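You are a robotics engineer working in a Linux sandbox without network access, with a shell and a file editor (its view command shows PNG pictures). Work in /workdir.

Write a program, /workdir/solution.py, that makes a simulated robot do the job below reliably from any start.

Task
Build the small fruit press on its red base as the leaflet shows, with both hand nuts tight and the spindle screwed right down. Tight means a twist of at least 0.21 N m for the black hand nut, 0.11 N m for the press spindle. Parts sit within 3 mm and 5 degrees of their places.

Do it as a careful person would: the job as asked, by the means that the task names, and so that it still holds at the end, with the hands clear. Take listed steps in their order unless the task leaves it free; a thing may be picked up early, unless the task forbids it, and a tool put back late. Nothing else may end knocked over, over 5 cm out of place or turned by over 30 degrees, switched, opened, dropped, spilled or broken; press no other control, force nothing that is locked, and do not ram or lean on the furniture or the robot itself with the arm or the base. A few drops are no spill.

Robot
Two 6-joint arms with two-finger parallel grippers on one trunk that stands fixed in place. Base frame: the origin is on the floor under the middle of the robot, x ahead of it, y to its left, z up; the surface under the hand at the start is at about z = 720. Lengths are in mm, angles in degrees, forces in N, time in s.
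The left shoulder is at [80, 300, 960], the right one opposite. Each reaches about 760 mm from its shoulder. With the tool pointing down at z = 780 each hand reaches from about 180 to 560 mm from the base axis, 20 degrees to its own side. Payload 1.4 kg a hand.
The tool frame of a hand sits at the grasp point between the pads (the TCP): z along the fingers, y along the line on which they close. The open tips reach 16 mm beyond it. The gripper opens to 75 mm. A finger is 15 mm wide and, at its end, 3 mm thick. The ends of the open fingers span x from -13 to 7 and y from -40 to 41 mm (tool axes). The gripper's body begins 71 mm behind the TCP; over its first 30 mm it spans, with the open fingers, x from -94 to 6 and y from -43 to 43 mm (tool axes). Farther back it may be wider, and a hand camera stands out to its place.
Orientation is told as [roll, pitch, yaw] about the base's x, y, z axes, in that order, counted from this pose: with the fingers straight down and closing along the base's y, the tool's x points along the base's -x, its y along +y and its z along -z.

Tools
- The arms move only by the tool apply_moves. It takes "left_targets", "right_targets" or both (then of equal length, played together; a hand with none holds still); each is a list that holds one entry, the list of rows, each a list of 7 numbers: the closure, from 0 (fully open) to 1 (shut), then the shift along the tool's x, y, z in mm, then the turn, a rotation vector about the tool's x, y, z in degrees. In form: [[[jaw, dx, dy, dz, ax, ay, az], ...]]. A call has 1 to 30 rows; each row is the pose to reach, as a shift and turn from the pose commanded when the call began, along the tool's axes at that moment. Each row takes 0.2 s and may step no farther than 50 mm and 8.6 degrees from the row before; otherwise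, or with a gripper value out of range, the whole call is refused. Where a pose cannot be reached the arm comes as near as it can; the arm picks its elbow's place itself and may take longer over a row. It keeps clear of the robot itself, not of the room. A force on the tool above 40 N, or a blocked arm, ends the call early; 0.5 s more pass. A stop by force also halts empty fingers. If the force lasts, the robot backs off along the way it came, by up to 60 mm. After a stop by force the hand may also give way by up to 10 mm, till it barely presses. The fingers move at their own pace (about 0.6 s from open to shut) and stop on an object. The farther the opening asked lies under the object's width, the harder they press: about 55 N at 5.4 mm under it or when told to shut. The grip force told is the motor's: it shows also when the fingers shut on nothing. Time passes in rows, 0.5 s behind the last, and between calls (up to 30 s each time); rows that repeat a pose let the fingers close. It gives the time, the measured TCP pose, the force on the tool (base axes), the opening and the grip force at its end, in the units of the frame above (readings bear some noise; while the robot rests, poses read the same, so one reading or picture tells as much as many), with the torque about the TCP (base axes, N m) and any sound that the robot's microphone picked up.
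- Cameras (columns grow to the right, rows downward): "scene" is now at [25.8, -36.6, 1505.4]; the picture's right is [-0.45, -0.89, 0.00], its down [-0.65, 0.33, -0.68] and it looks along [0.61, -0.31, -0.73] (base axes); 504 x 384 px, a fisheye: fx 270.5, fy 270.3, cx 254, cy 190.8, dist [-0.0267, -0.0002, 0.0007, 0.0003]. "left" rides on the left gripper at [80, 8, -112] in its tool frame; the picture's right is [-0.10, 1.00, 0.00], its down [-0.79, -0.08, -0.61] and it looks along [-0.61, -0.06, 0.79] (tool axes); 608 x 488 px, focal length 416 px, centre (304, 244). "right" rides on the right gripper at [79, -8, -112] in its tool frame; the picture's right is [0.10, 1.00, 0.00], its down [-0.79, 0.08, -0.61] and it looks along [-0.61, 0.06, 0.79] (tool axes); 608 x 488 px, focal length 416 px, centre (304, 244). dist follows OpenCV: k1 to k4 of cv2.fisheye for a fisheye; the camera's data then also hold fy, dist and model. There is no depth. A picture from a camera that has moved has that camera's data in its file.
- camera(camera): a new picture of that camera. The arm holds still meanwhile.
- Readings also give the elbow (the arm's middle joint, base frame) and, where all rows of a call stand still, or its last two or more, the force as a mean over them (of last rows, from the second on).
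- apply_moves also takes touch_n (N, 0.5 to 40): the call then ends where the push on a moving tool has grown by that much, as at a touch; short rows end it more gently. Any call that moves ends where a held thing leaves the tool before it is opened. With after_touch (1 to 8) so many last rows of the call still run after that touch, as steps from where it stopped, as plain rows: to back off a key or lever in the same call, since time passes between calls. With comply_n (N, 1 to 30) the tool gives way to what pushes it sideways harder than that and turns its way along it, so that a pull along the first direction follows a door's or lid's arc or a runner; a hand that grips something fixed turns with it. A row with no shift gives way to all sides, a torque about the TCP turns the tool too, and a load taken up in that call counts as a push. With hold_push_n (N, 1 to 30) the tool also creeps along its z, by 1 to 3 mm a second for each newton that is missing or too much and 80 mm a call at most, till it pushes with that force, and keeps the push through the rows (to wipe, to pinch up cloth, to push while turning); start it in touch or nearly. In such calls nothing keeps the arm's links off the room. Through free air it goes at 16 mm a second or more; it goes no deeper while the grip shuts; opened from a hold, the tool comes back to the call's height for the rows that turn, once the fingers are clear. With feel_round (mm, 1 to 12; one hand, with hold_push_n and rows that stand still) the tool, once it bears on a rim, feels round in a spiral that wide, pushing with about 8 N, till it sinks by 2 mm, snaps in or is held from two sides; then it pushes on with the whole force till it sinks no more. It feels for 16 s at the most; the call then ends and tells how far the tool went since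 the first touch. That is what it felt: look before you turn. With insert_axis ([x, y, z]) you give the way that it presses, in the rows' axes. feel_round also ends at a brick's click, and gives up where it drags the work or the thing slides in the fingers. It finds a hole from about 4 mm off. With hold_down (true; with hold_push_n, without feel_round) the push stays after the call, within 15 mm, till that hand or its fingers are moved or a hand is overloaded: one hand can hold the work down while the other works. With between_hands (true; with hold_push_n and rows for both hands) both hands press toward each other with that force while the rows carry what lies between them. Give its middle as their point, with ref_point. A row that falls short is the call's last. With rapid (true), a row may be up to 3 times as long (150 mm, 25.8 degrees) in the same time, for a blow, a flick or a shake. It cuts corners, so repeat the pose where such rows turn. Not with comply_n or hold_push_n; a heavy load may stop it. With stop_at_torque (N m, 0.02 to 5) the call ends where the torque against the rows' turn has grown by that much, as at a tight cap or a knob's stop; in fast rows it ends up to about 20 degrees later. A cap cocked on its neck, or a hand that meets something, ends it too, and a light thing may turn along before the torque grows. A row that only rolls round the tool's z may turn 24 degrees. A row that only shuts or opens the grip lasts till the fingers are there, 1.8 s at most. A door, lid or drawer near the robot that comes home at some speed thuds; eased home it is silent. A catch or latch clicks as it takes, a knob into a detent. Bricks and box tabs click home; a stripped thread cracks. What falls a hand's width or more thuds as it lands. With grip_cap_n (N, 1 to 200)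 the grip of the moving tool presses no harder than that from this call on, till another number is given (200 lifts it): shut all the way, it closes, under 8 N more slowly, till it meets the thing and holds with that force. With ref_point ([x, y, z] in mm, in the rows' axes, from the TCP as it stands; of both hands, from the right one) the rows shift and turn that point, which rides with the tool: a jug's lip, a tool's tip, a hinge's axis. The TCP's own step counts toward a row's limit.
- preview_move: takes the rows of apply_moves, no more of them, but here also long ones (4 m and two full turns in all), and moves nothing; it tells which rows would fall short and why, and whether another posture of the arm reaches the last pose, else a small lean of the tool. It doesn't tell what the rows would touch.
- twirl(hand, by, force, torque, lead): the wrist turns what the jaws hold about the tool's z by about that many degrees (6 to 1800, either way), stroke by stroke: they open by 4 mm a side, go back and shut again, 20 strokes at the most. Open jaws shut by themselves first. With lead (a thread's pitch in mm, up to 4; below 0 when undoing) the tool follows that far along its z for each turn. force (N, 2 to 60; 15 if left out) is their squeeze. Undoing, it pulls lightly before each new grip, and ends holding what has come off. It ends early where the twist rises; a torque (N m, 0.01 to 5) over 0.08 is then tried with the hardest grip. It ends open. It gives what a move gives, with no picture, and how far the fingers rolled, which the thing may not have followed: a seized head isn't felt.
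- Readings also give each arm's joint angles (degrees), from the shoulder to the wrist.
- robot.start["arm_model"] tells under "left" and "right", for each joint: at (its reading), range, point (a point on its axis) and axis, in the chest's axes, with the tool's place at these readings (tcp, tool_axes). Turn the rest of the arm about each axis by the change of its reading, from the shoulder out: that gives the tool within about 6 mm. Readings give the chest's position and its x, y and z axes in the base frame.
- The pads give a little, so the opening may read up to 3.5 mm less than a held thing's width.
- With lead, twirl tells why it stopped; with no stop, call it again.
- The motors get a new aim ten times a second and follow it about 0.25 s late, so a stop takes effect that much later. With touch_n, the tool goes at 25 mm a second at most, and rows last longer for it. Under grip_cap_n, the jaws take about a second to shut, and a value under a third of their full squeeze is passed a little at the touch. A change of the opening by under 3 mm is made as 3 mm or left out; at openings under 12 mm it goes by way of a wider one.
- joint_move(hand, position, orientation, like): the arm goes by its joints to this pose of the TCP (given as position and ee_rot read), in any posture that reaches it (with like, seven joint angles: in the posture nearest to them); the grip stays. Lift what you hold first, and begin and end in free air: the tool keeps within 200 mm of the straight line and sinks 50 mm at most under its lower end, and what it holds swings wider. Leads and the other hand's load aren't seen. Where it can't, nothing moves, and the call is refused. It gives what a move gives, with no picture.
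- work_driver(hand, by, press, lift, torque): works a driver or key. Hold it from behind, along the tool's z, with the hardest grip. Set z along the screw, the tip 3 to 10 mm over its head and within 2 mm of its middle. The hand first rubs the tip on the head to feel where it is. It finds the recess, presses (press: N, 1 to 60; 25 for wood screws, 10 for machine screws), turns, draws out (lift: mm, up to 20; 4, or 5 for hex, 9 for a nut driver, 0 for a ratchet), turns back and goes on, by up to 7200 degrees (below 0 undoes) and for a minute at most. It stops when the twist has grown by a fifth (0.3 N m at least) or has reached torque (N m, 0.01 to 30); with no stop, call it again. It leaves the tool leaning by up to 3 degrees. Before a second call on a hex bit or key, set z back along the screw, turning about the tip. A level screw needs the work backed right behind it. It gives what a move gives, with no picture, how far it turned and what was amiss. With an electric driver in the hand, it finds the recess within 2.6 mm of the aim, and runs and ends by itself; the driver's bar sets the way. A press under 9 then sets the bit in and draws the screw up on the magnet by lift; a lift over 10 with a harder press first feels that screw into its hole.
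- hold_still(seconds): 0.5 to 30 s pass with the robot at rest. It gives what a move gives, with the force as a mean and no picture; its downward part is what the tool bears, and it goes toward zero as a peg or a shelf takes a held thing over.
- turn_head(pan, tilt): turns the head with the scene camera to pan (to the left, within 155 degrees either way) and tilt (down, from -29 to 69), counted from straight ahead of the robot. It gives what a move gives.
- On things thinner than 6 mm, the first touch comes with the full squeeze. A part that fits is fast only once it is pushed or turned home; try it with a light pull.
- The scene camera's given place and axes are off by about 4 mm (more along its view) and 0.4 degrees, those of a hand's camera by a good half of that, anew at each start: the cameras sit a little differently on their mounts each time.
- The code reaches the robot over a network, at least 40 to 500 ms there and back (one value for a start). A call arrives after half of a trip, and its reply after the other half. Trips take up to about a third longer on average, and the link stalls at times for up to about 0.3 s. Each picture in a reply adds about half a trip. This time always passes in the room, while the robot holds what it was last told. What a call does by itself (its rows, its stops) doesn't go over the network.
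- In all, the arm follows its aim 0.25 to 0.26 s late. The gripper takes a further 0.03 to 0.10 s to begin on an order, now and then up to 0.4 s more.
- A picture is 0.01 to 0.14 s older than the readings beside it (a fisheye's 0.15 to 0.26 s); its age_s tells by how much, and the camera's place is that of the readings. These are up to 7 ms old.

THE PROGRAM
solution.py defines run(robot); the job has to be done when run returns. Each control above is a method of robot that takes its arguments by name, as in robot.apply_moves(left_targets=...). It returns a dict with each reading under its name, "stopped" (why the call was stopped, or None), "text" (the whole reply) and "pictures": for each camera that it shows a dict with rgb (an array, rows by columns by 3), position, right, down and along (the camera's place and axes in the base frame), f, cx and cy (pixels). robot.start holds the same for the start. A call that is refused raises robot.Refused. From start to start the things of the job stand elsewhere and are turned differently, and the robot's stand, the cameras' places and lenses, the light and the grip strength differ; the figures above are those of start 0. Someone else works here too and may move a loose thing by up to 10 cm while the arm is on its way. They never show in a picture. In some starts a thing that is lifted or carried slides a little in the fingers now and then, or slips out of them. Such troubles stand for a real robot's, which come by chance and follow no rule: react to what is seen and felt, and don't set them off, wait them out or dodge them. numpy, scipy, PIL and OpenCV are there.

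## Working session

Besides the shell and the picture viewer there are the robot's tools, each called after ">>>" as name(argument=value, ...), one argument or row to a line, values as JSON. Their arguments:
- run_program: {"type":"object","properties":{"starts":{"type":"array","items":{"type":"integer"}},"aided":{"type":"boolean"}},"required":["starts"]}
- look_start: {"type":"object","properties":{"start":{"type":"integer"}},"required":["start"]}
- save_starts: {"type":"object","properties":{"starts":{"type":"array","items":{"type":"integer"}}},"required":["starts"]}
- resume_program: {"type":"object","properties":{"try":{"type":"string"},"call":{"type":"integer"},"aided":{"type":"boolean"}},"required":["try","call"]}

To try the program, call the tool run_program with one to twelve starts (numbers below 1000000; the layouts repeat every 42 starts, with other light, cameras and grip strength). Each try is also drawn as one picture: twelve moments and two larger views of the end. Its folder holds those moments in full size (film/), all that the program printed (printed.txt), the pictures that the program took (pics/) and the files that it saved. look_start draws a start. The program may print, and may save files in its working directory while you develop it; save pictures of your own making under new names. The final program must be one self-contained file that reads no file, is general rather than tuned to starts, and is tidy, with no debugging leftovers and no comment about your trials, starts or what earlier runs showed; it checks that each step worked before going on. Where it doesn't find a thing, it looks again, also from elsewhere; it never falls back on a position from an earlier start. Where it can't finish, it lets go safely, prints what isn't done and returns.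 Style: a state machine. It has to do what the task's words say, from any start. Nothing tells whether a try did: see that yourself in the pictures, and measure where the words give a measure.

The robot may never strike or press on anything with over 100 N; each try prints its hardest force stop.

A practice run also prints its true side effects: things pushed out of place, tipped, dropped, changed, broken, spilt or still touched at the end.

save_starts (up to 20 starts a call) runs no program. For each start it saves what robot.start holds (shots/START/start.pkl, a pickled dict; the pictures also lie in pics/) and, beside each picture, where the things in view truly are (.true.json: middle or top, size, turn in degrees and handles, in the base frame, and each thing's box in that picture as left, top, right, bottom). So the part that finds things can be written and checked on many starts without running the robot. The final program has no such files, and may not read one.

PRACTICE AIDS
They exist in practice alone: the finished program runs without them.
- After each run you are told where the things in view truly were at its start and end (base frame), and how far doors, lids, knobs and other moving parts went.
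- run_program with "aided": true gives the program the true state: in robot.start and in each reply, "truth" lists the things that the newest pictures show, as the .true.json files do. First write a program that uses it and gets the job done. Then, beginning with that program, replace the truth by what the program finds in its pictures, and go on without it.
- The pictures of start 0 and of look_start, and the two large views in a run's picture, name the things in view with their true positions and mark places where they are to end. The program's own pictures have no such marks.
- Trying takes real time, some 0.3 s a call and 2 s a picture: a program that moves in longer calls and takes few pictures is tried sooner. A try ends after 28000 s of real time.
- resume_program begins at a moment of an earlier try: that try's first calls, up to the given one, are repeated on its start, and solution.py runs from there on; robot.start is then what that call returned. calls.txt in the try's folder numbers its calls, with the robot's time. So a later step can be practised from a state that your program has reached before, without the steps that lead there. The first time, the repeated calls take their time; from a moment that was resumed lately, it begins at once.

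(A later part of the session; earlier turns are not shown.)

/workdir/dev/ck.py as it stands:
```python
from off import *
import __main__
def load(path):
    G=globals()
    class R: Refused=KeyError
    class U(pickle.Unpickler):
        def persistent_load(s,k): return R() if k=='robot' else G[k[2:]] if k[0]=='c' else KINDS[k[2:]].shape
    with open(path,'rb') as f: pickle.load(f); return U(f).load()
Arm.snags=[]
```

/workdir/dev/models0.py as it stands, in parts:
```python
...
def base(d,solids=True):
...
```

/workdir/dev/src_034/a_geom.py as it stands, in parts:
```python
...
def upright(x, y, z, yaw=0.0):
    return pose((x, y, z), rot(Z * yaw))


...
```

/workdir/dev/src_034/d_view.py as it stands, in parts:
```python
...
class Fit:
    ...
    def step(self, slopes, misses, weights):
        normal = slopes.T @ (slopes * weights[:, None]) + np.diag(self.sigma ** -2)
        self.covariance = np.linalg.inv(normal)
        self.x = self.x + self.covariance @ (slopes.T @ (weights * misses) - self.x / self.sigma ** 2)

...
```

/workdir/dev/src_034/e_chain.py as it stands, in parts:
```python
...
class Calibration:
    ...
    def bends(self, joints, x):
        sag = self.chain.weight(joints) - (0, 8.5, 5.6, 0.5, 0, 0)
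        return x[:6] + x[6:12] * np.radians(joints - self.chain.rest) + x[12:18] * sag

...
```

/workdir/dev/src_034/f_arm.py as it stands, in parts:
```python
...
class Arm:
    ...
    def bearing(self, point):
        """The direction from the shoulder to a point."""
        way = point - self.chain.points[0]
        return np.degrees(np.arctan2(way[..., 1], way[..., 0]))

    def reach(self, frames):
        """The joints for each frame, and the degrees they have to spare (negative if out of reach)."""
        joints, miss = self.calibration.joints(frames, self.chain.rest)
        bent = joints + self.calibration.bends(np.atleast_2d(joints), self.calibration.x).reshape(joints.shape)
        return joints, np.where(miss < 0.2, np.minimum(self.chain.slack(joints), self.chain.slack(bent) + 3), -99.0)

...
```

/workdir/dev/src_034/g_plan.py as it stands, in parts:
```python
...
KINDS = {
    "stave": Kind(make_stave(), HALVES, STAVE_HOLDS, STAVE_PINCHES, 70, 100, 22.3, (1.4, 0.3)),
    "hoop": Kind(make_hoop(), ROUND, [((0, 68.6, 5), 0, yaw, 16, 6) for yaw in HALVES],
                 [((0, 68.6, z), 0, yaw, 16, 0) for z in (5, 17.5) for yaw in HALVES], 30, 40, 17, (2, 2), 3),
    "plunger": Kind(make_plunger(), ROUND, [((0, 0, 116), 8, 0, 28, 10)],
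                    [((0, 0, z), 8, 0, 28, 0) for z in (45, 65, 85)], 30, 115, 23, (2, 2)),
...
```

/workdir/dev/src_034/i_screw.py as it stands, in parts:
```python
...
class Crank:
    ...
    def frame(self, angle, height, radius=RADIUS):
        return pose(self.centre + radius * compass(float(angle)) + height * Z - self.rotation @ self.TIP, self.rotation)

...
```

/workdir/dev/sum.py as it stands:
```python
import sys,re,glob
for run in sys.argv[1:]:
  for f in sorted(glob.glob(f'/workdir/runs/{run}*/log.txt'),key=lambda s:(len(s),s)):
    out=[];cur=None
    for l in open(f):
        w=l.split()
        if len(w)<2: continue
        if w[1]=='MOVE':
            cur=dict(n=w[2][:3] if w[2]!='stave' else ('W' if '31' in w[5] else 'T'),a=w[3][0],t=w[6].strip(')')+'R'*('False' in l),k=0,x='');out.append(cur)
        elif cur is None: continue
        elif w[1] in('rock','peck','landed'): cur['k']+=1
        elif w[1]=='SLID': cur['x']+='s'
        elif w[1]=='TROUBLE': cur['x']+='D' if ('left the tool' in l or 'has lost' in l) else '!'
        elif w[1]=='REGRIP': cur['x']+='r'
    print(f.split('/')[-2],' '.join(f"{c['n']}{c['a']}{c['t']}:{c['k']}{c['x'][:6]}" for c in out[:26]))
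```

>>> run_program(
  starts=[31,32,33,34,35,36,37,38],
  aided=true,
)

```text
start 31: the program ran to its end; ended at 2102 s after 986 calls; force stops 0; side effects: none; picture: runs/034_start31/film.png
truly, at the start (base frame, mm): brass thrust cap middle [318.0, 237.0, 733.0], turned -90.0 degrees; oak stave middle [363.0, 120.0, 778.0], turned 8.0 degrees; oak stave middle [406.0, 126.0, 778.0], turned 8.0 degrees; iron hoop middle [424.0, -372.0, 730.0], turned -87.0 degrees; oak stave middle [448.0, 132.0, 778.0], turned 8.0 degrees; oak stave middle [491.0, 138.0, 778.0], turned 8.0 degrees; wooden plunger middle [599.0, -361.0, 789.0], turned -91.0 degrees; oak stave middle [410.0, -239.0, 778.0], turned -1.0 degrees; oak stave middle [453.0, -240.0, 778.0], turned -1.0 degrees; oak stave middle [534.0, 144.0, 778.0], turned 8.0 degrees; oak stave middle [496.0, -241.0, 778.0], turned -1.0 degrees; oak stave middle [539.0, -242.0, 778.0], turned -1.0 degrees; oak stave middle [367.0, -239.0, 778.0], turned -1.0 degrees; red crossbar middle [327.0, -53.0, 729.0], turned -94.0 degrees; black hand nut middle [378.0, 225.0, 736.0], turned -90.0 degrees; black hand nut middle [436.0, 249.0, 736.0], turned -90.0 degrees
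truly, at the end (base frame, mm): oak stave middle [423.0, -21.0, 796.0], turned -36.0 degrees; oak stave middle [526.0, -21.0, 796.0], turned 36.0 degrees; iron hoop middle [474.0, -60.0, 838.0], turned -51.0 degrees; oak stave middle [423.0, -96.0, 796.0], turned 36.0 degrees; wooden plunger middle [474.0, -61.0, 815.0], turned -55.0 degrees; oak stave middle [527.0, -96.0, 796.0], turned -36.0 degrees; oak stave middle [411.0, -58.0, 796.0], turned 0.0 degrees; oak stave middle [495.0, -119.0, 796.0], turned -72.0 degrees; red crossbar middle [475.0, -59.0, 904.0], turned -90.0 degrees; black hand nut middle [475.0, -163.0, 923.0], turned -73.0 degrees; black hand nut middle [475.0, 47.0, 923.0], turned -47.0 degrees; press spindle middle [498.0, 195.0, 734.0], turned -117.0 degrees; stem thermometer middle [398.0, -614.0, 762.0], turned -90.0 degrees; yellow heater middle [388.0, -532.0, 742.0], turned -90.0 degrees; incubator parts board middle [388.0, -602.0, 743.0], turned -90.0 degrees; blue filler stopper middle [356.0, -682.0, 736.0], turned -90.0 degrees
Not done: spindle
Last troubles: the left arm can't reach there; the left arm can't reach there; the spindle is not where it was
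left 1 troubles 8

start 32: the program ran to its end; ended at 2036 s after 936 calls; force stops 0; side effects: none; picture: runs/034_start32/film.png
truly, at the start (base frame, mm): brass thrust cap middle [359.0, 227.0, 733.0], turned -93.0 degrees; oak stave middle [398.0, 111.0, 778.0], turned 3.0 degrees; oak stave middle [441.0, 113.0, 778.0], turned 3.0 degrees; iron hoop middle [369.0, -388.0, 730.0], turned -95.0 degrees; oak stave middle [484.0, 116.0, 778.0], turned 3.0 degrees; oak stave middle [527.0, 118.0, 778.0], turned 3.0 degrees; wooden plunger middle [579.0, -345.0, 789.0], turned -87.0 degrees; oak stave middle [440.0, -247.0, 778.0], turned -1.0 degrees; oak stave middle [483.0, -248.0, 778.0], turned -1.0 degrees; oak stave middle [570.0, 120.0, 778.0], turned 3.0 degrees; oak stave middle [526.0, -248.0, 778.0], turned -1.0 degrees; oak stave middle [569.0, -248.0, 778.0], turned -1.0 degrees; oak stave middle [397.0, -247.0, 778.0], turned -1.0 degrees; red crossbar middle [302.0, -79.0, 729.0], turned -89.0 degrees; black hand nut middle [418.0, 212.0, 736.0], turned -93.0 degrees; black hand nut middle [478.0, 232.0, 736.0], turned -93.0 degrees
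truly, at the end (base frame, mm): oak stave middle [423.0, -21.0, 796.0], turned -36.0 degrees; oak stave middle [527.0, -96.0, 796.0], turned -36.0 degrees; iron hoop middle [475.0, -58.0, 838.0], turned -58.0 degrees; oak stave middle [423.0, -96.0, 796.0], turned 36.0 degrees; wooden plunger middle [473.0, -58.0, 815.0], turned -118.0 degrees; oak stave middle [527.0, -21.0, 796.0], turned 36.0 degrees; oak stave middle [411.0, -58.0, 796.0], turned 0.0 degrees; oak stave middle [495.0, -119.0, 796.0], turned -72.0 degrees; red crossbar middle [475.0, -59.0, 904.0], turned -90.0 degrees; black hand nut middle [475.0, -163.0, 923.0], turned -75.0 degrees; black hand nut middle [475.0, 47.0, 923.0], turned -51.0 degrees; press spindle middle [475.0, -59.0, 928.0], turned -92.0 degrees; stem thermometer middle [398.0, -614.0, 762.0], turned -90.0 degrees; yellow heater middle [388.0, -532.0, 742.0], turned -90.0 degrees; incubator parts board middle [388.0, -602.0, 743.0], turned -90.0 degrees; blue filler stopper middle [356.0, -682.0, 736.0], turned -90.0 degrees
The press is built.
left 0 troubles 1

start 33: the program ran to its end; ended at 1732 s after 933 calls; force stops 0; side effects: none; picture: runs/034_start33/film.png
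truly, at the start (base frame, mm): brass thrust cap middle [416.0, 244.0, 733.0], turned -95.0 degrees; oak stave middle [378.0, 135.0, 778.0], turned -3.0 degrees; oak stave middle [421.0, 132.0, 778.0], turned -3.0 degrees; iron hoop middle [382.0, -373.0, 730.0], turned -105.0 degrees; oak stave middle [464.0, 130.0, 778.0], turned -3.0 degrees; oak stave middle [507.0, 127.0, 778.0], turned -3.0 degrees; wooden plunger middle [659.0, -358.0, 789.0], turned -95.0 degrees; oak stave middle [432.0, -236.0, 778.0], turned 0.0 degrees; oak stave middle [475.0, -236.0, 778.0], turned 0.0 degrees; oak stave middle [550.0, 125.0, 778.0], turned -3.0 degrees; oak stave middle [518.0, -236.0, 778.0], turned 0.0 degrees; oak stave middle [561.0, -236.0, 778.0], turned 0.0 degrees; oak stave middle [389.0, -236.0, 778.0], turned 0.0 degrees; red crossbar middle [311.0, 25.0, 729.0], turned -96.0 degrees; black hand nut middle [475.0, 227.0, 736.0], turned -95.0 degrees; black hand nut middle [535.0, 245.0, 736.0], turned -95.0 degrees
truly, at the end (base frame, mm): brass thrust cap middle [476.0, -58.0, 883.0], turned -119.0 degrees; oak stave middle [423.0, -21.0, 796.0], turned -36.0 degrees; iron hoop middle [473.0, -60.0, 838.0], turned -65.0 degrees; oak stave middle [423.0, -96.0, 796.0], turned 36.0 degrees; wooden plunger middle [475.0, -58.0, 815.0], turned -67.0 degrees; oak stave middle [527.0, -21.0, 796.0], turned 36.0 degrees; oak stave middle [411.0, -58.0, 796.0], turned 0.0 degrees; oak stave middle [527.0, -96.0, 796.0], turned -36.0 degrees; oak stave middle [494.0, -119.0, 796.0], turned -72.0 degrees; red crossbar middle [474.0, -59.0, 904.0], turned -90.0 degrees; black hand nut middle [475.0, 47.0, 923.0], turned -54.0 degrees; black hand nut middle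 [475.0, -163.0, 923.0], turned -113.0 degrees; press spindle middle [474.0, -59.0, 928.0], turned -98.0 degrees; stem thermometer middle [398.0, -614.0, 762.0], turned -90.0 degrees; yellow heater middle [388.0, -532.0, 742.0], turned -90.0 degrees; incubator parts board middle [388.0, -602.0, 743.0], turned -90.0 degrees
The press is built.
left 0 troubles 0

start 34: the program ran to its end; ended at 1808 s after 892 calls; force stops 4, the hardest at 51 N; side effects: none; picture: runs/034_start34/film.png
truly, at the start (base frame, mm): brass thrust cap middle [373.0, 252.0, 733.0], turned -88.0 degrees; oak stave middle [405.0, 151.0, 778.0], turned -17.0 degrees; oak stave middle [447.0, 138.0, 778.0], turned -17.0 degrees; iron hoop middle [418.0, -368.0, 730.0], turned -89.0 degrees; oak stave middle [488.0, 126.0, 778.0], turned -17.0 degrees; oak stave middle [529.0, 113.0, 778.0], turned -17.0 degrees; wooden plunger middle [638.0, -372.0, 789.0], turned -82.0 degrees; oak stave middle [447.0, -234.0, 778.0], turned -5.0 degrees; oak stave middle [490.0, -237.0, 778.0], turned -5.0 degrees; oak stave middle [570.0, 101.0, 778.0], turned -17.0 degrees; oak stave middle [533.0, -241.0, 778.0], turned -5.0 degrees; oak stave middle [576.0, -244.0, 778.0], turned -5.0 degrees; oak stave middle [404.0, -231.0, 778.0], turned -5.0 degrees; red crossbar middle [313.0, -105.0, 729.0], turned -84.0 degrees; black hand nut middle [433.0, 242.0, 736.0], turned -88.0 degrees; black hand nut middle [490.0, 268.0, 736.0], turned -88.0 degrees
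truly, at the end (base frame, mm): oak stave middle [423.0, -21.0, 796.0], turned -36.0 degrees; iron hoop middle [473.0, -62.0, 838.0], turned -51.0 degrees; oak stave middle [423.0, -96.0, 796.0], turned 36.0 degrees; wooden plunger middle [475.0, -56.0, 815.0], turned -46.0 degrees; oak stave middle [526.0, -21.0, 796.0], turned 36.0 degrees; oak stave middle [411.0, -58.0, 796.0], turned 0.0 degrees; oak stave middle [527.0, -96.0, 796.0], turned -36.0 degrees; oak stave middle [495.0, -119.0, 796.0], turned -72.0 degrees; red crossbar middle [474.0, -59.0, 904.0], turned -90.0 degrees; black hand nut middle [475.0, 47.0, 923.0], turned -40.0 degrees; black hand nut middle [475.0, -163.0, 923.0], turned -136.0 degrees; press spindle middle [474.0, -59.0, 928.0], turned -95.0 degrees; stem thermometer middle [398.0, -614.0, 762.0], turned -90.0 degrees; yellow heater middle [388.0, -532.0, 742.0], turned -90.0 degrees; incubator parts board middle [388.0, -602.0, 743.0], turned -90.0 degrees; blue filler stopper middle [356.0, -682.0, 736.0], turned -90.0 degrees
The press is built.
left 0 troubles 6

start 35: the program ran to its end; ended at 1643 s after 877 calls; force stops 0; side effects: none; picture: runs/034_start35/film.png
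truly, at the start (base frame, mm): brass thrust cap middle [472.0, 237.0, 733.0], turned -95.0 degrees; oak stave middle [384.0, 116.0, 778.0], turned -2.0 degrees; oak stave middle [427.0, 114.0, 778.0], turned -2.0 degrees; iron hoop middle [401.0, -362.0, 730.0], turned -97.0 degrees; oak stave middle [470.0, 113.0, 778.0], turned -2.0 degrees; oak stave middle [513.0, 111.0, 778.0], turned -2.0 degrees; wooden plunger middle [573.0, -359.0, 789.0], turned -107.0 degrees; oak stave middle [432.0, -236.0, 778.0], turned 0.0 degrees; oak stave middle [475.0, -236.0, 778.0], turned 0.0 degrees; oak stave middle [556.0, 109.0, 778.0], turned -2.0 degrees; oak stave middle [518.0, -236.0, 778.0], turned 0.0 degrees; oak stave middle [561.0, -236.0, 778.0], turned 0.0 degrees; oak stave middle [389.0, -236.0, 778.0], turned 0.0 degrees; red crossbar middle [311.0, 10.0, 729.0], turned -89.0 degrees; black hand nut middle [531.0, 219.0, 736.0], turned -95.0 degrees; black hand nut middle [591.0, 238.0, 736.0], turned -95.0 degrees
truly, at the end (base frame, mm): oak stave middle [423.0, -21.0, 796.0], turned -36.0 degrees; oak stave middle [527.0, -95.0, 796.0], turned -36.0 degrees; iron hoop middle [475.0, -59.0, 838.0], turned -58.0 degrees; oak stave middle [423.0, -96.0, 796.0], turned 37.0 degrees; wooden plunger middle [473.0, -59.0, 815.0], turned -62.0 degrees; oak stave middle [526.0, -21.0, 796.0], turned 36.0 degrees; oak stave middle [411.0, -58.0, 796.0], turned 0.0 degrees; oak stave middle [495.0, -119.0, 796.0], turned -72.0 degrees; red crossbar middle [474.0, -58.0, 904.0], turned -90.0 degrees; black hand nut middle [475.0, 47.0, 923.0], turned -53.0 degrees; black hand nut middle [475.0, -163.0, 923.0], turned -144.0 degrees; press spindle middle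 [474.0, -58.0, 928.0], turned -85.0 degrees; stem thermometer middle [398.0, -614.0, 762.0], turned -90.0 degrees; yellow heater middle [388.0, -532.0, 742.0], turned -90.0 degrees; incubator parts board middle [388.0, -602.0, 743.0], turned -90.0 degrees; blue filler stopper middle [356.0, -682.0, 736.0], turned -90.0 degrees
The press is built.
left 0 troubles 0

start 36: the program ran to its end; ended at 1670 s after 891 calls; force stops 0; side effects: none; picture: runs/034_start36/film.png
truly, at the start (base frame, mm): brass thrust cap middle [402.0, 220.0, 733.0], turned -90.0 degrees; oak stave middle [431.0, 128.0, 778.0], turned -9.0 degrees; oak stave middle [473.0, 121.0, 778.0], turned -9.0 degrees; iron hoop middle [404.0, -374.0, 730.0], turned -81.0 degrees; oak stave middle [516.0, 114.0, 778.0], turned -9.0 degrees; oak stave middle [558.0, 108.0, 778.0], turned -9.0 degrees; wooden plunger middle [582.0, -388.0, 789.0], turned -114.0 degrees; oak stave middle [450.0, -233.0, 778.0], turned 2.0 degrees; oak stave middle [493.0, -231.0, 778.0], turned 2.0 degrees; oak stave middle [601.0, 101.0, 778.0], turned -9.0 degrees; oak stave middle [536.0, -230.0, 778.0], turned 2.0 degrees; oak stave middle [579.0, -228.0, 778.0], turned 2.0 degrees; oak stave middle [407.0, -235.0, 778.0], turned 2.0 degrees; red crossbar middle [316.0, -2.0, 729.0], turned -89.0 degrees; black hand nut middle [462.0, 208.0, 736.0], turned -90.0 degrees; black hand nut middle [520.0, 232.0, 736.0], turned -90.0 degrees
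truly, at the end (base frame, mm): oak stave middle [423.0, -95.0, 796.0], turned 36.0 degrees; iron hoop middle [475.0, -58.0, 838.0], turned 16.0 degrees; oak stave middle [423.0, -20.0, 796.0], turned -36.0 degrees; wooden plunger middle [473.0, -58.0, 815.0], turned -66.0 degrees; oak stave middle [527.0, -21.0, 796.0], turned 36.0 degrees; oak stave middle [411.0, -58.0, 796.0], turned 0.0 degrees; oak stave middle [527.0, -96.0, 796.0], turned -36.0 degrees; oak stave middle [495.0, -119.0, 796.0], turned -71.0 degrees; red crossbar middle [475.0, -59.0, 904.0], turned -90.0 degrees; black hand nut middle [475.0, 47.0, 923.0], turned -71.0 degrees; black hand nut middle [475.0, -163.0, 923.0], turned -136.0 degrees; press spindle middle [475.0, -59.0, 928.0], turned -80.0 degrees; stem thermometer middle [398.0, -614.0, 762.0], turned -90.0 degrees; yellow heater middle [388.0, -532.0, 742.0], turned -90.0 degrees; incubator parts board middle [388.0, -602.0, 743.0], turned -90.0 degrees; blue filler stopper middle [356.0, -682.0, 736.0], turned -90.0 degrees
The press is built.
left 0 troubles 1

start 37: the program ran to its end; ended at 1322 s after 602 calls; force stops 3, the hardest at 51 N; side effects: none; picture: runs/034_start37/film.png
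truly, at the start (base frame, mm): brass thrust cap middle [471.0, 254.0, 733.0], turned -91.0 degrees; oak stave middle [372.0, 129.0, 778.0], turned 5.0 degrees; oak stave middle [415.0, 133.0, 778.0], turned 5.0 degrees; iron hoop middle [375.0, -378.0, 730.0], turned -76.0 degrees; oak stave middle [458.0, 136.0, 778.0], turned 5.0 degrees; oak stave middle [501.0, 140.0, 778.0], turned 5.0 degrees; wooden plunger middle [558.0, -357.0, 789.0], turned -69.0 degrees; oak stave middle [433.0, -230.0, 778.0], turned -1.0 degrees; oak stave middle [476.0, -231.0, 778.0], turned -1.0 degrees; oak stave middle [544.0, 144.0, 778.0], turned 5.0 degrees; oak stave middle [519.0, -232.0, 778.0], turned -1.0 degrees; oak stave middle [562.0, -233.0, 778.0], turned -1.0 degrees; oak stave middle [390.0, -229.0, 778.0], turned -1.0 degrees; red crossbar middle [322.0, -117.0, 729.0], turned -96.0 degrees; black hand nut middle [531.0, 242.0, 736.0], turned -91.0 degrees; black hand nut middle [589.0, 265.0, 736.0], turned -91.0 degrees
truly, at the end (base frame, mm): brass thrust cap middle [471.0, 254.0, 733.0], turned -91.0 degrees; oak stave middle [367.0, -172.0, 747.0], turned -107.0 degrees; oak stave middle [527.0, -96.0, 796.0], turned -35.0 degrees; iron hoop middle [375.0, -378.0, 730.0], turned -76.0 degrees; oak stave middle [458.0, 137.0, 778.0], turned 5.0 degrees; oak stave middle [455.0, 3.0, 796.0], turned 108.0 degrees; wooden plunger middle [558.0, -357.0, 789.0], turned -69.0 degrees; oak stave middle [455.0, -119.0, 796.0], turned 72.0 degrees; oak stave middle [527.0, -20.0, 796.0], turned 36.0 degrees; oak stave middle [543.0, 144.0, 778.0], turned 5.0 degrees; oak stave middle [518.0, -232.0, 778.0], turned -1.0 degrees; oak stave middle [476.0, -61.0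, 761.0], turned 40.0 degrees; oak stave middle [411.0, -58.0, 796.0], turned 0.0 degrees; red crossbar middle [322.0, -117.0, 729.0], turned -96.0 degrees; black hand nut middle [531.0, 242.0, 736.0], turned -91.0 degrees; black hand nut middle [589.0, 265.0, 736.0], turned -91.0 degrees
Not done: stave, stave, stave, stave, stave, hoop, plunger, cap, crossbar, nut, nut, spindle
Last troubles: the fingers missed the stave; the right arm was stopped: stopped in row 9 (right hand): the force on the tool passed its limit at 42 N (the readings are from after the stop); the commanded pose is now the measured one; the stave is out of reach
left 12 troubles 8

start 38: the program ran to its end; ended at 1606 s after 767 calls; force stops 6, the hardest at 52 N; side effects: none; picture: runs/034_start38/film.png
truly, at the start (base frame, mm): brass thrust cap middle [383.0, 244.0, 733.0], turned -91.0 degrees; oak stave middle [339.0, 152.0, 778.0], turned -5.0 degrees; oak stave middle [382.0, 148.0, 778.0], turned -5.0 degrees; iron hoop middle [415.0, -379.0, 730.0], turned -77.0 degrees; oak stave middle [425.0, 144.0, 778.0], turned -5.0 degrees; oak stave middle [467.0, 141.0, 778.0], turned -5.0 degrees; wooden plunger middle [657.0, -334.0, 789.0], turned -68.0 degrees; oak stave middle [394.0, -232.0, 778.0], turned 2.0 degrees; oak stave middle [437.0, -231.0, 778.0], turned 2.0 degrees; oak stave middle [510.0, 137.0, 778.0], turned -5.0 degrees; oak stave middle [480.0, -229.0, 778.0], turned 2.0 degrees; oak stave middle [523.0, -228.0, 778.0], turned 2.0 degrees; oak stave middle [351.0, -234.0, 778.0], turned 2.0 degrees; red crossbar middle [300.0, -54.0, 729.0], turned -91.0 degrees; black hand nut middle [443.0, 231.0, 736.0], turned -91.0 degrees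; black hand nut middle [501.0, 253.0, 736.0], turned -91.0 degrees
truly, at the end (base frame, mm): oak stave middle [423.0, -20.0, 796.0], turned -36.0 degrees; iron hoop middle [476.0, -56.0, 838.0], turned -37.0 degrees; oak stave middle [423.0, -96.0, 796.0], turned 37.0 degrees; oak stave middle [411.0, -58.0, 796.0], turned 0.0 degrees; wooden plunger middle [475.0, -55.0, 815.0], turned -44.0 degrees; oak stave middle [526.0, -96.0, 796.0], turned -36.0 degrees; oak stave middle [527.0, -20.0, 796.0], turned 36.0 degrees; oak stave middle [495.0, -119.0, 796.0], turned -72.0 degrees; red crossbar middle [475.0, -58.0, 904.0], turned -90.0 degrees; black hand nut middle [501.0, 253.0, 736.0], turned -67.0 degrees; black hand nut middle [475.0, 47.0, 923.0], turned -53.0 degrees; press spindle middle [564.0, 240.0, 763.0], turned -92.0 degrees; stem thermometer middle [398.0, -614.0, 762.0], turned -90.0 degrees; yellow heater middle [388.0, -532.0, 742.0], turned -90.0 degrees; incubator parts board middle [388.0, -602.0, 743.0], turned -90.0 degrees; blue filler stopper middle [356.0, -682.0, 736.0], turned -90.0 degrees
Not done: nut, spindle
Last troubles: the right arm was stopped: stopped in row 4 (right hand): the force on the tool passed its limit at 52 N (the readings are from after the stop); the commanded pose is now the measured one; the right arm was stopped: stopped in row 5 (right hand): the force on the tool passed its limit at 42 N (the readings are from after the stop); the commanded pose is now the measured one; the left arm can't reach there
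left 2 troubles 8
```

```bash
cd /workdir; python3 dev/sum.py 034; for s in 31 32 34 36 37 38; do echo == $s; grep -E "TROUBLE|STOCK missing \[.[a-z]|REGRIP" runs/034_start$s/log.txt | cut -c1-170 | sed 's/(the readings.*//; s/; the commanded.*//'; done
```

```text
034_start31 Wr30:1 Wr30:1 Wr40:1 Wr5:1 Wl30:1 Wr30:1 Wr30:1 Tr10:1s Tr25:1 Tl30:2 hoor15:1 plur20:1 capr30:1 cror35:1 nutr35:2s nutl35:1 spil40:6!r spil40:1!r!!rs spil40:1!r spil40:1!r spil40:1!r spil40:0!
034_start32 Wr25:1 Wr30:1 Wr40:1 Wr5:1 Wl25:1 Wr25:1 Wr30:1 Tr10:1s Tr25:0sr Tr30:1 Tl25:1 hoor15:2 plur20:0D plur285R:1s capr30:1 cror30:1 nutl40:1 nutr35:1 spil40:1
034_start33 Wr25:1 Wr30:1 Tl40:2s Wr5:3 Wl25:1 Tr40:1s Wr30:1 Tr10:1 Tr25:1 Tl25:1 hoor15:2 plur35:1 capl25:1 cror30:3 nutl35:1 nutl50:1 spil35:2s
034_start34 Wr25:1 Wr30:1 Wl10:2 Wr5:1 Wl20:1 Tr40:1 Wr30:1 Tr10:1 Tr30:1 Tl25:1 hoor15:1 plur30:1 capl25:1 cror30:2 nutl25:2s!!!!! nutl50:1 spil35:1
034_start35 Wr25:1 Wr30:1 Wr40:1 Wr5:1 Wl20:1 Wr25:1 Wr30:1 Tr10:1 Tr25:1 Tl25:1 hoor15:1 plur20:1 capl25:1 cror30:1 nutl30:1 nutl50:1 spil35:5s
034_start36 Wr25:1 Wr30:1 Tl40:1 Wr5:1 Wl30:1 Tr40:1 Wr30:1 Tr10:1 Wl20:1 Tl25:1 hoor15:0! hoor15:1 plur20:1 capl25:1 cror25:1 nutl35:1 nutl50:1 spil40:2
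034_start37 Wr30:1 Wr35:1 Tl40:1 Wr5:1 Wr15:1 Wr30:0!r Wr30:0D Wr75R:7ssss! Tl150R:0! Tr240R:0! Tr225R:0!! Tr40:0!
034_start38 Wr30:1 Wr30:1 Tr40:1 Wr5:1 Wl20:1 Wr30:1 Wr30:1s Wl40:2 Tr25:1s Tl25:1 hoor15:1 plur35:1 capl25:1 cror35:1 nutl30:1 nutr45:0!!!!!! nutl50:3ss!
== 31
1898 TROUBLE the left arm can't reach there
1902 REGRIP
2009 TROUBLE the left arm can't reach there
2013 REGRIP
2019 TROUBLE the left arm was stopped: stopped in row 16 (left hand): the arm was blocked
2022 TROUBLE the left arm can't reach there
2025 REGRIP
2098 TROUBLE the left arm can't reach there
2103 REGRIP
2171 TROUBLE the left arm can't reach there
2175 REGRIP
2256 TROUBLE the left arm can't reach there
2260 REGRIP
2289 TROUBLE the spindle is not where it was
== 32
755 REGRIP
1061 TROUBLE the right arm was stopped: stopped in row 9 (right hand): the held thing left the tool
== 34
1215 TROUBLE the left arm was stopped: stopped in row 3 (left hand): the force on the tool passed its limit at 40 N 
1223 TROUBLE the left arm was stopped: stopped in row 19 (left hand): the force on the tool passed its limit at 40 N 
1227 TROUBLE the left arm was stopped: stopped in row 3 (left hand): the force on the tool passed its limit at 51 N 
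1232 TROUBLE the left arm was stopped: stopped in row 3 (left hand): the force on the tool passed its limit at 42 N 
1242 TROUBLE the left arm can't reach there
1245 TROUBLE the left arm can't reach there
== 36
776 TROUBLE the hoop is not where it was
== 37
536 TROUBLE the right arm can't reach there
538 REGRIP
581 TROUBLE the right arm was stopped: stopped in row 7 (right hand): the held thing left the tool
954 TROUBLE the stave is not in its place
1044 STOCK missing ['stave'] [('sta', 454, 135, 728, 0), ('sta', 540, 143, 728, 0), ('sta', 514, -232, 728, 0), ('cro', 318, -117, 719, 1), ('hoo', 371, -378, 719, 0), ('
1225 TROUBLE the left arm was stopped: stopped in row 4 (left hand): the force on the tool passed its limit at 51 N 
1304 STOCK missing ['stave'] [('sta', 454, 135, 728, 0), ('sta', 540, 143, 728, 0), ('sta', 514, -232, 728, 0), ('cro', 318, -117, 719, 1), ('hoo', 371, -378, 720, 0), ('
1457 TROUBLE the right arm was stopped: stopped in row 5 (right hand): the force on the tool passed its limit at 47 N 
1539 STOCK missing ['stave'] [('sta', 454, 135, 728, 0), ('sta', 540, 142, 728, 0), ('sta', 514, -232, 728, 0), ('cro', 319, -117, 719, 1), ('hoo', 372, -378, 719, 0), ('
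1700 TROUBLE the fingers missed the stave
1709 TROUBLE the right arm was stopped: stopped in row 9 (right hand): the force on the tool passed its limit at 42 N 
1792 STOCK missing ['stave'] [('sta', 454, 135, 728, 0), ('sta', 540, 142, 728, 0), ('sta', 514, -232, 728, 0), ('cro', 318, -117, 719, 1), ('hoo', 372, -378, 719, 0), ('
1913 TROUBLE the stave is out of reach
== 38
1509 TROUBLE the nut is not where it was
1513 TROUBLE the right arm was stopped: stopped in row 5 (right hand): the force on the tool passed its limit at 40 N 
1523 TROUBLE the right arm was stopped: stopped in row 4 (right hand): the force on the tool passed its limit at 41 N 
1530 TROUBLE the right arm was stopped: stopped in row 6 (right hand): the force on the tool passed its limit at 40 N 
1535 TROUBLE the right arm was stopped: stopped in row 6 (right hand): the force on the tool passed its limit at 40 N 
1546 TROUBLE the right arm was stopped: stopped in row 4 (right hand): the force on the tool passed its limit at 52 N 
1554 TROUBLE the right arm was stopped: stopped in row 5 (right hand): the force on the tool passed its limit at 42 N 
1725 TROUBLE the left arm can't reach there
```

```bash
cd /workdir; n=$(grep -n "MOVE spindle" runs/034_start31/log.txt | head -1 | cut -d: -f1); sed -n "$n,+75p" runs/034_start31/log.txt | grep -v -- "-> f" | cut -c1-150
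```

```text
1836 MOVE spindle left 5.3 (28, 40) [526.81 238.66 725.47] 0.0 [495.93 -56.29 890.3 ] 60.0
1836 STATE fetch t 1713.2 call 770
1838   route 3 5.27 [15.08 45.  ]
1841   fit spindle [ 0.44 -0.64  0.38 -0.26 -0.32 -0.05] [67] [0.82]
1844   fit spindle [-0.38 -0.58 -0.59  0.04 -0.06 -0.46] [51] [0.69]
1846   grasp err [ 0.02  0.8  -0.42 -0.12  0.03 -0.07]
1849   opening 26.9
1852 STATE bring t 1729.8 call 778
1852   route 7 3.48 [25.1  11.79]
1861   load spindle [ 1.06 -0.06  0.43  0.21 -2.85 -0.07] [50] [0.74] op 26.9
1861   base left [-0.01 -1.81 -1.67  0.19  0.04  0.03] [ 5 63] [1.   0.89]
1861   hover [-3.04 -1.63 28.58  0.21 -2.15 -0.37]
1861 STATE fit t 1735.2 call 780
1872    creep [ 2.96 -2.34 25.93] [-3.1  3.2  0.7]
1875    creep [ 1.2  -0.95 25.02] [ 1.3 -1.2  3. ]
1875   landed [0. 0.] [ 1.2  -0.95 25.02 -0.24 -0.36  0.04] [ 1.3 -1.2  3. ]
1889   load spindle [ 0.52 -0.   -0.51  0.2  -1.77 -0.05] [51] [0.75] op 26.9
1898 TROUBLE the left arm can't reach there
1898 STATE recover t 1763.3 call 795
1902 STATE regrip t 1766.2 call 797
1902 REGRIP
1903   route 3 2.34 [28.96 31.49]
1910   load spindle [-1.41 -0.39 -1.25 -0.3   1.76  0.02] [50] [0.77] op 26.9
1910   base left [0. 0. 0. 0. 0. 0.] [0 0] [0. 0.]
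1910   hover [-7.19  1.25 56.24  0.56  4.17  0.34]
1917   peck [0. 0.] [-0.66  0.05 25.4  -0.21 -0.1   0.04] [-5.2  0.3  4.8]
1919    creep [-0.17  0.37 25.46] [-1.6 -0.1  4.7]
1920    creep [ 0.56  0.71 25.57] [ 0.5 -0.2  2.2]
1929   peck [0. 0.] [ 0.77  0.63 25.36  0.11 -0.23 -0.04] [-1.9 -0.5  7.6]
1930    creep [ 1.89  0.83 25.71] [-0.1  0.7  2.9]
1932    creep [ 1.49  0.85 25.71] [-2.2  0.4  3.2]
1937   peck [-0.2 -0.4] [ 0.67 -0.12 25.46 -0.16 -0.21  0.15] [-1.2  0.4  5.5]
1938    creep [ 1.78  0.22 25.61] [-2.6  0.3  3.5]
1940    creep [ 2.05  0.08 25.56] [-1.6 -0.3  2.7]
1947   peck [0.4 0.6] [ 1.86  0.37 25.17 -0.18 -0.28 -0.26] [-2.6  0.2  5.4]
1949    creep [ 1.68  0.99 25.57] [-3.2 -1.1  3.5]
1951    creep [ 3.16  1.07 25.41] [-3.7 -0.2  2.7]
1958   load spindle [ 0.29  0.03 -0.69  0.16 -1.47 -0.04] [53] [0.78] op 26.9
1963   peck [-0.8  0.4] [-12.79   1.93   9.43   0.21   2.27  -0.01] [ 0.9  1.2 -0.3]
1965    creep [-19.63   2.77   0.41] [0.1 1.6 2.4]
1967    creep [-13.28   1.62   0.39] [-1.5 -0.2  4.3]
1968    creep [-13.02   1.55   0.49] [-2.6  0.6  3.7]
1974 STATE choose t 1826.8 call 834
1974 MOVE spindle left 5.3 (28, 40) [516.13 239.84 725.47] 0.0 [495.93 -56.29 890.3 ] 60.0
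1974 STATE fetch t 1826.8 call 834
1976   route 1 14.83 [33.58 45.  ]
1978   fit spindle [-5.39  0.65  0.48 -0.07 -0.41  0.34] [67] [0.8]
1981   fit spindle [-0.02 -0.63 -0.38 -0.16 -0.03 -0.02] [58] [0.69]
1985   grasp err [-1.   -0.01  0.64  0.02 -0.17  0.05]
1987   opening 26.9
1990 STATE bring t 1844.2 call 845
1991   route 7 1.37 [25.88 11.79]
1999   load spindle [ 0.11  0.23 -0.81  0.22 -2.94  0.07] [51] [0.75] op 26.9
1999   base left [-0.4  -1.92 -2.02  0.19  0.01  0.04] [ 5 65] [1.   0.97]
1999   hover [-2.55 -0.87 25.96  0.39 -1.94 -0.34]
1999 STATE fit t 1849.6 call 847
2009 TROUBLE the left arm can't reach there
2009 STATE recover t 1858.3 call 851
2013 STATE regrip t 1861.0 call 853
2013 REGRIP
2013   route 3 1.73 [13.41 31.49]
2019   TEXT 854 stops so far: 1
2019   TEXT 854 stopped in row 16 (left hand): the arm was blocked; the commanded pose is now the measured one
2019 STOP stopped in row 16 (left hand): the arm was blocked; the commanded pose is now the measured one []
2019 TROUBLE the left arm was stopped: stopped in row 16 (left hand): the arm was blocked; the commanded pose is now the measured one
2019 STATE recover t 1866.0 call 854
2020   TEXT 855 stops so far: 1
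```

```bash
cd /workdir; cat src/e_chain.py; ls runs/034_start31/*.pkl | tr '\n' ' '
```

```text
# ---------------------------------------------------------------- arm kinematics and calibration

LEVER = np.array([1, 1, 1, 200, 200, 200.0])


class Chain:
    """An arm's kinematics as its motors tell them. Works on stacks of joint vectors."""

    def __init__(self, start, side):
        model = start["arm_model"][side]
        chest = pose(start["chest position"], Rotation.from_matrix(np.transpose(start["chest axes"])).as_matrix())
        real = np.linalg.norm(model["axis"], axis=1) > 0.5
        self.rest = np.array(model["at"])[real]
        self.low, self.high = (np.array(model["range"])[real] + (1, -1)).T
        self.points = carry(chest, np.array(model["point"])[real])
        self.axes = unit(np.array(model["axis"])[real] @ chest[:3, :3].T)
        self.tool = chest @ pose(model["tcp"], Rotation.from_matrix(np.transpose(model["tool_axes"])).as_matrix())

    def links(self, joints):
        """The tool's frames, and the joints' axes and points."""
        angles = np.radians(np.atleast_2d(joints) - self.rest)[..., None, None]
        frame = np.tile(np.eye(4), (len(angles), 1, 1))
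        axes, points = [], []
        for i, (axis, point) in enumerate(zip(self.axes, self.points)):
            axes.append(frame[:, :3, :3] @ axis)
            points.append(frame[:, :3, :3] @ point + frame[:, :3, 3])
            spin = np.zeros((4, 4))
            spin[:3, :3] = np.cross(np.eye(3), axis)
            spin[:3, 3] = np.cross(point, axis)
            frame = frame @ (np.eye(4) + np.sin(angles[:, i]) * spin + (1 - np.cos(angles[:, i])) * (spin @ spin))
        return frame @ self.tool, np.stack(axes, 1), np.stack(points, 1)

    def forward(self, joints):
        frames = self.links(joints)[0]
        return frames if np.ndim(joints) > 1 else frames[0]

    def solve(self, frames, seed):
        """The joints nearest to the seed for each frame, and by how much they miss it."""
        goals = np.reshape(frames, (-1, 4, 4))
        joints = np.array(np.broadcast_to(seed, (len(goals), 6)), float)
        miss = np.full(len(goals), np.inf)
        for _ in range(30):
            busy = np.flatnonzero(miss > 0.01)
            if not len(busy):
                break
            tool, axes, points = self.links(joints[busy])
            turn = Rotation.from_matrix(goals[busy, :3, :3] @ tool[:, :3, :3].transpose(0, 2, 1)).as_rotvec()
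            error = np.hstack([goals[busy, :3, 3] - tool[:, :3, 3], turn]) * LEVER
            miss[busy] = np.linalg.norm(error, axis=1)
            rates = np.concatenate([np.cross(axes, tool[:, None, :3, 3] - points), axes], 2) * LEVER
            step = np.linalg.solve(rates @ rates.transpose(0, 2, 1) + 25 * np.eye(6), rates @ error[..., None])
            step = np.degrees(step[..., 0])
            step /= np.maximum(np.abs(step).max(1, keepdims=True) / 25, 1)
            joints[busy] = np.clip(joints[busy] + step, self.low, self.high)
        return (joints, miss) if np.ndim(frames) > 2 else (joints[0], miss[0])

    def slack(self, joints):
        """How many degrees the tightest joint has left; a stretched elbow counts as tight."""
        return (np.minimum(joints - self.low, self.high - joints) - (3, 3, 20, 3, 3, 3)).min(-1)

    def weight(self, joints):
        """The rough torque of the arm's own weight on each joint."""
        tool, axes, points = self.links(joints)
        hand = tool[:, :3, 3] + tool[:, :3, :3] @ (-40, 0, -100)
        masses = [(1.4, (points[:, 1] + points[:, 2]) / 2), (1.0, (points[:, 2] + points[:, 3]) / 2),
                  (0.45, points[:, 4]), (0.4, points[:, 5]), (0.75, hand)]
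        torque = np.zeros((len(tool), 6))
        for link, (mass, place) in enumerate(masses, 2):
            levers = np.cross(place[:, None] - points[:, :link], -Z)
            torque[:, :link] += 0.00981 * mass * (axes[:, :link] * levers).sum(2)
        return torque


class Calibration:
    """Where the hand and its camera truly are, learnt from pictures of the press's base.

    Parameters: joint offsets, joint scale errors, sag under weight, the arm's footing, the hand's seat.
    """

    SIGMA = np.r_[1.5, 1.5, 1.5, 3, 3, 3, [0.3] * 6, 0.01, 0.08, 0.2, 0.3, 0.2, 0.01, 8, 8, 5, 0.8, 0.8, 0.5,
                  1, 1, 1, 0.2, 0.2, 0.2]
    SCATTER = np.array([0.4, 0.4, 0.4, 0.07, 0.07, 0.07])

    def __init__(self, chain, mount):
        self.chain, self.mount = chain, mount
        self.x = np.zeros(len(self.SIGMA))
        self.covariance = np.diag(self.SIGMA ** 2)
        self.sightings = []

    def bends(self, joints, x):
        sag = self.chain.weight(joints) - (0, 8.5, 5.6, 0.5, 0, 0)
        return x[:6] + x[6:12] * np.radians(joints - self.chain.rest) + x[12:18] * sag

    def footing(self, x):
        return pose(self.chain.points[0]) @ twist(x[18:24]) @ pose(-self.chain.points[0])

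    def true(self, joints, x=None):
        """The tool's true frames for joints as they are read."""
        x = self.x if x is None else x
        frames = self.footing(x) @ self.chain.forward(joints + self.bends(np.atleast_2d(joints), x)) @ twist(x[24:])
        return frames if np.ndim(joints) > 1 else frames[0]

    def joints(self, frames, seed):
        """The joints to be read when the tool truly is at these frames, and the misses."""
        goals = inv(self.footing(self.x)) @ np.reshape(frames, (-1, 4, 4)) @ inv(twist(self.x[24:]))
        bent, miss = self.chain.solve(goals, seed)
        joints = bent - self.bends(bent - self.bends(bent, self.x), self.x)
        return (joints, miss) if np.ndim(frames) > 2 else (joints[0], miss[0])

    def misses(self, joints, cameras, x):
        off = np.linalg.inv(cameras) @ self.true(joints, x) @ self.mount
        return np.hstack([off[:, :3, 3], Rotation.from_matrix(off[:, :3, :3]).as_rotvec(degrees=True)])

    def doubt(self, joints):
        """For each joint vector, the standard deviations of the camera's pose, as a twist in its own frame."""
        joints = np.atleast_2d(joints)
        cameras = self.true(joints) @ self.mount
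        slopes = np.stack([self.misses(joints, cameras, x) for x in self.x + 0.01 * np.eye(len(self.x))], 2) / 0.01
        return np.sqrt((slopes @ self.covariance * slopes).sum(2) + self.SCATTER ** 2)

    def learn(self, joints, camera, covariance):
        """Adds a measured camera pose and fits the parameters anew."""
        weight = np.linalg.cholesky(np.linalg.inv(covariance + np.diag(self.SCATTER ** 2))).T
        self.sightings.append((joints, camera, weight))
        joints, cameras, weights = (np.array(column) for column in zip(*self.sightings))

        def weighed(x):
            return (weights @ self.misses(joints, cameras, x)[..., None])[..., 0]

        for turn in range(3):
            here = weighed(self.x)
            trust = np.repeat(1 / np.sqrt(1 + (turn > 0) * (here ** 2).sum(1) / 16), 6)
            slopes = np.array([weighed(x) - here for x in self.x + 0.01 * np.eye(len(self.x))]) / 0.01
            slopes = slopes.reshape(len(self.x), -1) * trust
            self.covariance = np.linalg.inv(slopes @ slopes.T + np.diag(self.SIGMA ** -2))
            self.x = self.x - self.covariance @ (slopes @ (trust * here.ravel()) + self.x / self.SIGMA ** 2)


class Friction:
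    """How far each joint's command must lead the joint: a droop, and a drag in the way it moves."""

    def __init__(self):
        self.state = np.c_[np.zeros(6), (0.28, 0.3, 0.15, 0.2, 0.3, 0.2)]
        self.covariance = np.tile(np.diag([0.3, 0.1]) ** 2, (6, 1, 1))

    def bounded(self, lead):
        droop, drag = self.state.T
        return np.clip(lead, droop - drag, droop + drag)

    def lead(self, lead, step):
        """The lead that a step of the joints calls for, given the lead before it."""
        droop, drag = self.state.T
        return lead + (droop + drag * np.sign(step) - lead) * np.minimum(np.abs(step) / 0.12, 1)

    def learn(self, lead, step):
        """Takes in the lead seen after a move through free air that ended with this step."""
        self.covariance += np.diag([0.07, 0.015]) ** 2
        for joint in np.flatnonzero(np.abs(step) > 0.15):
            slope = np.array([1, np.sign(step[joint])])
            spread = self.covariance[joint] @ slope
            gain = spread / (slope @ spread + 0.13 ** 2)
            self.state[joint] += gain * np.clip(lead[joint] - slope @ self.state[joint], -1.2, 1.2)
            self.covariance[joint] -= np.outer(gain, spread)
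        self.state[:, 1] = np.clip(self.state[:, 1], 0.05, 0.8)


runs/034_start31/cal.pkl runs/034_start31/looks.pkl runs/034_start31/s1.pkl runs/034_start31/s10.pkl runs/034_start31/s11.pkl runs/034_start31/s12.pkl runs/034_start31/s13.pkl runs/034_start31/s14.pkl runs/034_start31/s15.pkl runs/034_start31/s16.pkl runs/034_start31/s2.pkl runs/034_start31/s3.pkl runs/034_start31/s4.pkl runs/034_start31/s5.pkl runs/034_start31/s6.pkl runs/034_start31/s7.pkl runs/034_start31/s8.pkl runs/034_start31/s9.pkl runs/034_start31/shots0.pkl 
```

```bash
cd /workdir/dev; cat > q1.py <<'E'
from ck import *
np.set_printoptions(precision=1,suppress=True,linewidth=200)
for st in sys.argv[1:]:
    job=load(f'/workdir/runs/{st}/s1.pkl'); seat=job.step.seat
    print(st,job.room.base.frame[:3,3])
    for arm in job.arms:
        print(arm.side,'cal',arm.calibration.x[:6],arm.calibration.x[18:24]); 
    arm=job.arms[0]; print(arm.chain.low,arm.chain.high)
    for arm in job.arms:
      for tilt in (30,35,40,45,50):
        g=[g for g in KINDS['spindle'].grips if g.tilt==tilt][0]; row=[]
        for turn in range(60,-61,-15):
            F=np.array([upright(*seat[:3,3]+h*Z,arm.bearing(seat[:3,3])+turn)@g.frame for h in (8,40)])
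            j,s=arm.reach(F); b=j+arm.calibration.bends(j,arm.calibration.x); k=np.minimum(b-arm.chain.low,arm.chain.high-b)-(3,3,20,3,3,3)
            row.append('%3d/%3d j%d'%(s[0],s[1],k.min(0).argmin()+1))
        print(arm.side[0],tilt,' | '.join(row))
E
python3 q1.py 034_start31 034_start33; grep -h "find_base\b" ../runs/03[24]*/log.txt | grep -v STATE | cut -c1-80
```

```text
034_start31 [495.9 -56.3 720. ]
left cal [ 1.   0.1  0.4 -6.8  3.7  5.2] [-7.5  2.3  1.1 -0.1 -0.4 -0.1]
right cal [ 0.4  0.4  0.5 -0.4  0.2 -0.2] [23.8 -0.5 -1.  -0.2 -0.9  0. ]
[-147.  -87.    3.  -87.    3. -117.] [172. 117. 174.  87. 177. 117.]
l 30 -99/-99 j3 | -99/-99 j3 | -99/-99 j3 | -99/-99 j3 | -99/-99 j3 | -99/-99 j3 | -99/-99 j3 | -99/-99 j3 | -99/-99 j3
l 35 -99/-99 j3 | -99/-99 j3 |   0/-99 j3 |  15/-99 j3 |  18/ -5 j3 |  15/-99 j3 |  -2/-99 j3 | -99/-99 j3 | -99/-99 j3
l 40 -99/-99 j3 |  -9/-99 j3 |  22/  7 j3 |  31/ 20 j3 |  34/ 24 j3 |  31/ 20 j3 |  22/  6 j3 | -99/-99 j3 | -99/-99 j3
l 45 -99/-99 j3 |  18/ -3 j3 |  35/ 25 j3 |  43/ 35 j3 |  45/ 38 j3 |  43/ 35 j3 |  35/ 25 j3 |  17/ -9 j3 | -99/-99 j3
l 50 -99/-99 j3 |  30/ 19 j3 |  45/ 38 j3 |  53/ 46 j3 |  55/ 48 j3 |  53/ 46 j3 |  45/ 37 j3 |  29/ 18 j3 | -99/-99 j3
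r 30  11/  1 j4 |  22/ 14 j4 |  30/ 22 j4 |  34/ 27 j4 |  36/ 28 j4 |  34/ 26 j4 |  29/ 21 j4 |  20/ 12 j4 |   8/ -1 j4
r 35  16/  7 j4 |  29/ 21 j4 |  38/ 31 j4 |  43/ 36 j4 |  45/ 37 j4 |  42/ 35 j4 |  37/ 29 j4 |  27/ 19 j4 |  13/  4 j4
r 40  21/ 13 j4 |  36/ 29 j4 |  46/ 39 j4 |  52/ 45 j4 |  54/ 46 j4 |  51/ 44 j4 |  45/ 37 j4 |  33/ 26 j4 |  17/  9 j4
r 45  26/ 18 j4 |  43/ 36 j4 |  55/ 47 j4 |  56/ 54 j4 |  55/ 55 j3 |  57/ 53 j4 |  53/ 45 j4 |  40/ 33 j4 |  22/ 14 j4
r 50  31/ 23 j4 |  44/ 43 j4 |  55/ 56 j3 |  49/ 55 j3 |  48/ 54 j3 |  50/ 56 j3 |  55/ 54 j4 |  44/ 40 j4 |  26/ 19 j4
034_start33 [480.3 -54.6 720. ]
left cal [ 0.4  0.7  0.6  0.9  0.5 -0.8] [13.1  3.9 -2.2  0.1 -1.2 -0. ]
right cal [-0.2  0.3  0.5 -0.  -1.4  0.9] [ 5.8  2.2 -1.4 -0.2 -0.9 -0. ]
[-147.  -87.    3.  -87.    3. -117.] [172. 117. 174.  87. 177. 117.]
l 30 -99/-99 j3 | -99/-99 j3 |   4/-99 j3 |  15/-99 j3 |  19/ -6 j3 |  16/-99 j3 |   7/-99 j3 | -99/-99 j3 | -99/-99 j3
l 35 -99/-99 j3 |   6/-99 j3 |  24/  8 j3 |  31/ 20 j3 |  34/ 23 j3 |  32/ 21 j3 |  25/ 11 j3 |  10/-99 j3 | -99/-99 j3
l 40 -99/-99 j3 |  22/  4 j3 |  36/ 26 j3 |  43/ 34 j3 |  45/ 37 j3 |  44/ 35 j3 |  37/ 28 j3 |  24/ 10 j3 | -99/-99 j3
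l 45  -1/-99 j3 |  32/ 21 j3 |  46/ 37 j3 |  53/ 45 j3 |  55/ 48 j3 |  53/ 46 j3 |  47/ 39 j3 |  35/ 25 j3 |   8/-99 j3
l 50  14/-99 j3 |  41/ 32 j4 |  54/ 47 j3 |  61/ 55 j3 |  63/ 57 j3 |  62/ 55 j3 |  55/ 49 j3 |  43/ 35 j3 |  20/  2 j3
r 30  10/  0 j4 |  22/ 13 j4 |  30/ 22 j4 |  35/ 27 j4 |  36/ 29 j4 |  34/ 27 j4 |  29/ 21 j4 |  21/ 13 j4 |   9/  0 j4
r 35  15/  6 j4 |  29/ 21 j4 |  38/ 31 j4 |  44/ 36 j4 |  45/ 38 j4 |  43/ 36 j4 |  38/ 30 j4 |  28/ 20 j4 |  14/  5 j4
r 40  20/ 12 j4 |  36/ 28 j4 |  46/ 39 j4 |  52/ 45 j4 |  54/ 47 j4 |  52/ 45 j4 |  46/ 38 j4 |  35/ 27 j4 |  19/ 11 j4
r 45  25/ 17 j4 |  43/ 35 j4 |  55/ 47 j4 |  56/ 54 j4 |  55/ 56 j3 |  57/ 54 j4 |  54/ 47 j4 |  42/ 34 j4 |  24/ 16 j4
r 50  30/ 22 j4 |  45/ 43 j4 |  55/ 56 j3 |  50/ 55 j3 |  48/ 54 j3 |  50/ 56 j3 |  54/ 54 j4 |  43/ 42 j4 |  28/ 21 j4
4 find_base [ 11.7  -61.43  -0.2 ] [466] [0.62]
5 find_base [  7.04 -54.11  -0.1 ] [473] [0.63]
5 find_base [  7.25 -54.99   0.17] [483] [0.65]
6 find_base [  4.47 -66.8    0.1 ] [472] [0.63]
5 find_base [  7.26 -51.54   0.13] [450] [0.6]
5 find_base [  8.62 -57.48   0.41] [489] [0.65]
6 find_base [  5.87 -61.6    0.07] [484] [0.65]
5 find_base [  5.81 -57.86  -0.59] [525] [0.7]
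8 find_base [  3.42 -64.47  -0.02] [496] [0.66]
9 find_base [  5.2  -60.24   0.11] [477] [0.64]
5 find_base [  5.75 -57.41   0.21] [528] [0.71]
5 find_base [  5.69 -56.2   -0.49] [508] [0.68]
6 find_base [ 25.93 -56.29   0.26] [496] [0.67]
6 find_base [  7.13 -67.77   0.27] [523] [0.7]
6 find_base [ 10.32 -54.57  -0.13] [502] [0.67]
5 find_base [  9.67 -59.52  -0.06] [536] [0.72]
5 find_base [  6.91 -61.77  -0.46] [511] [0.69]
5 find_base [ 10.24 -57.86  -0.38] [507] [0.68]
6 find_base [  2.27 -58.82  -0.03] [522] [0.7]
6 find_base [  1.17 -62.3    0.11] [493] [0.66]
```

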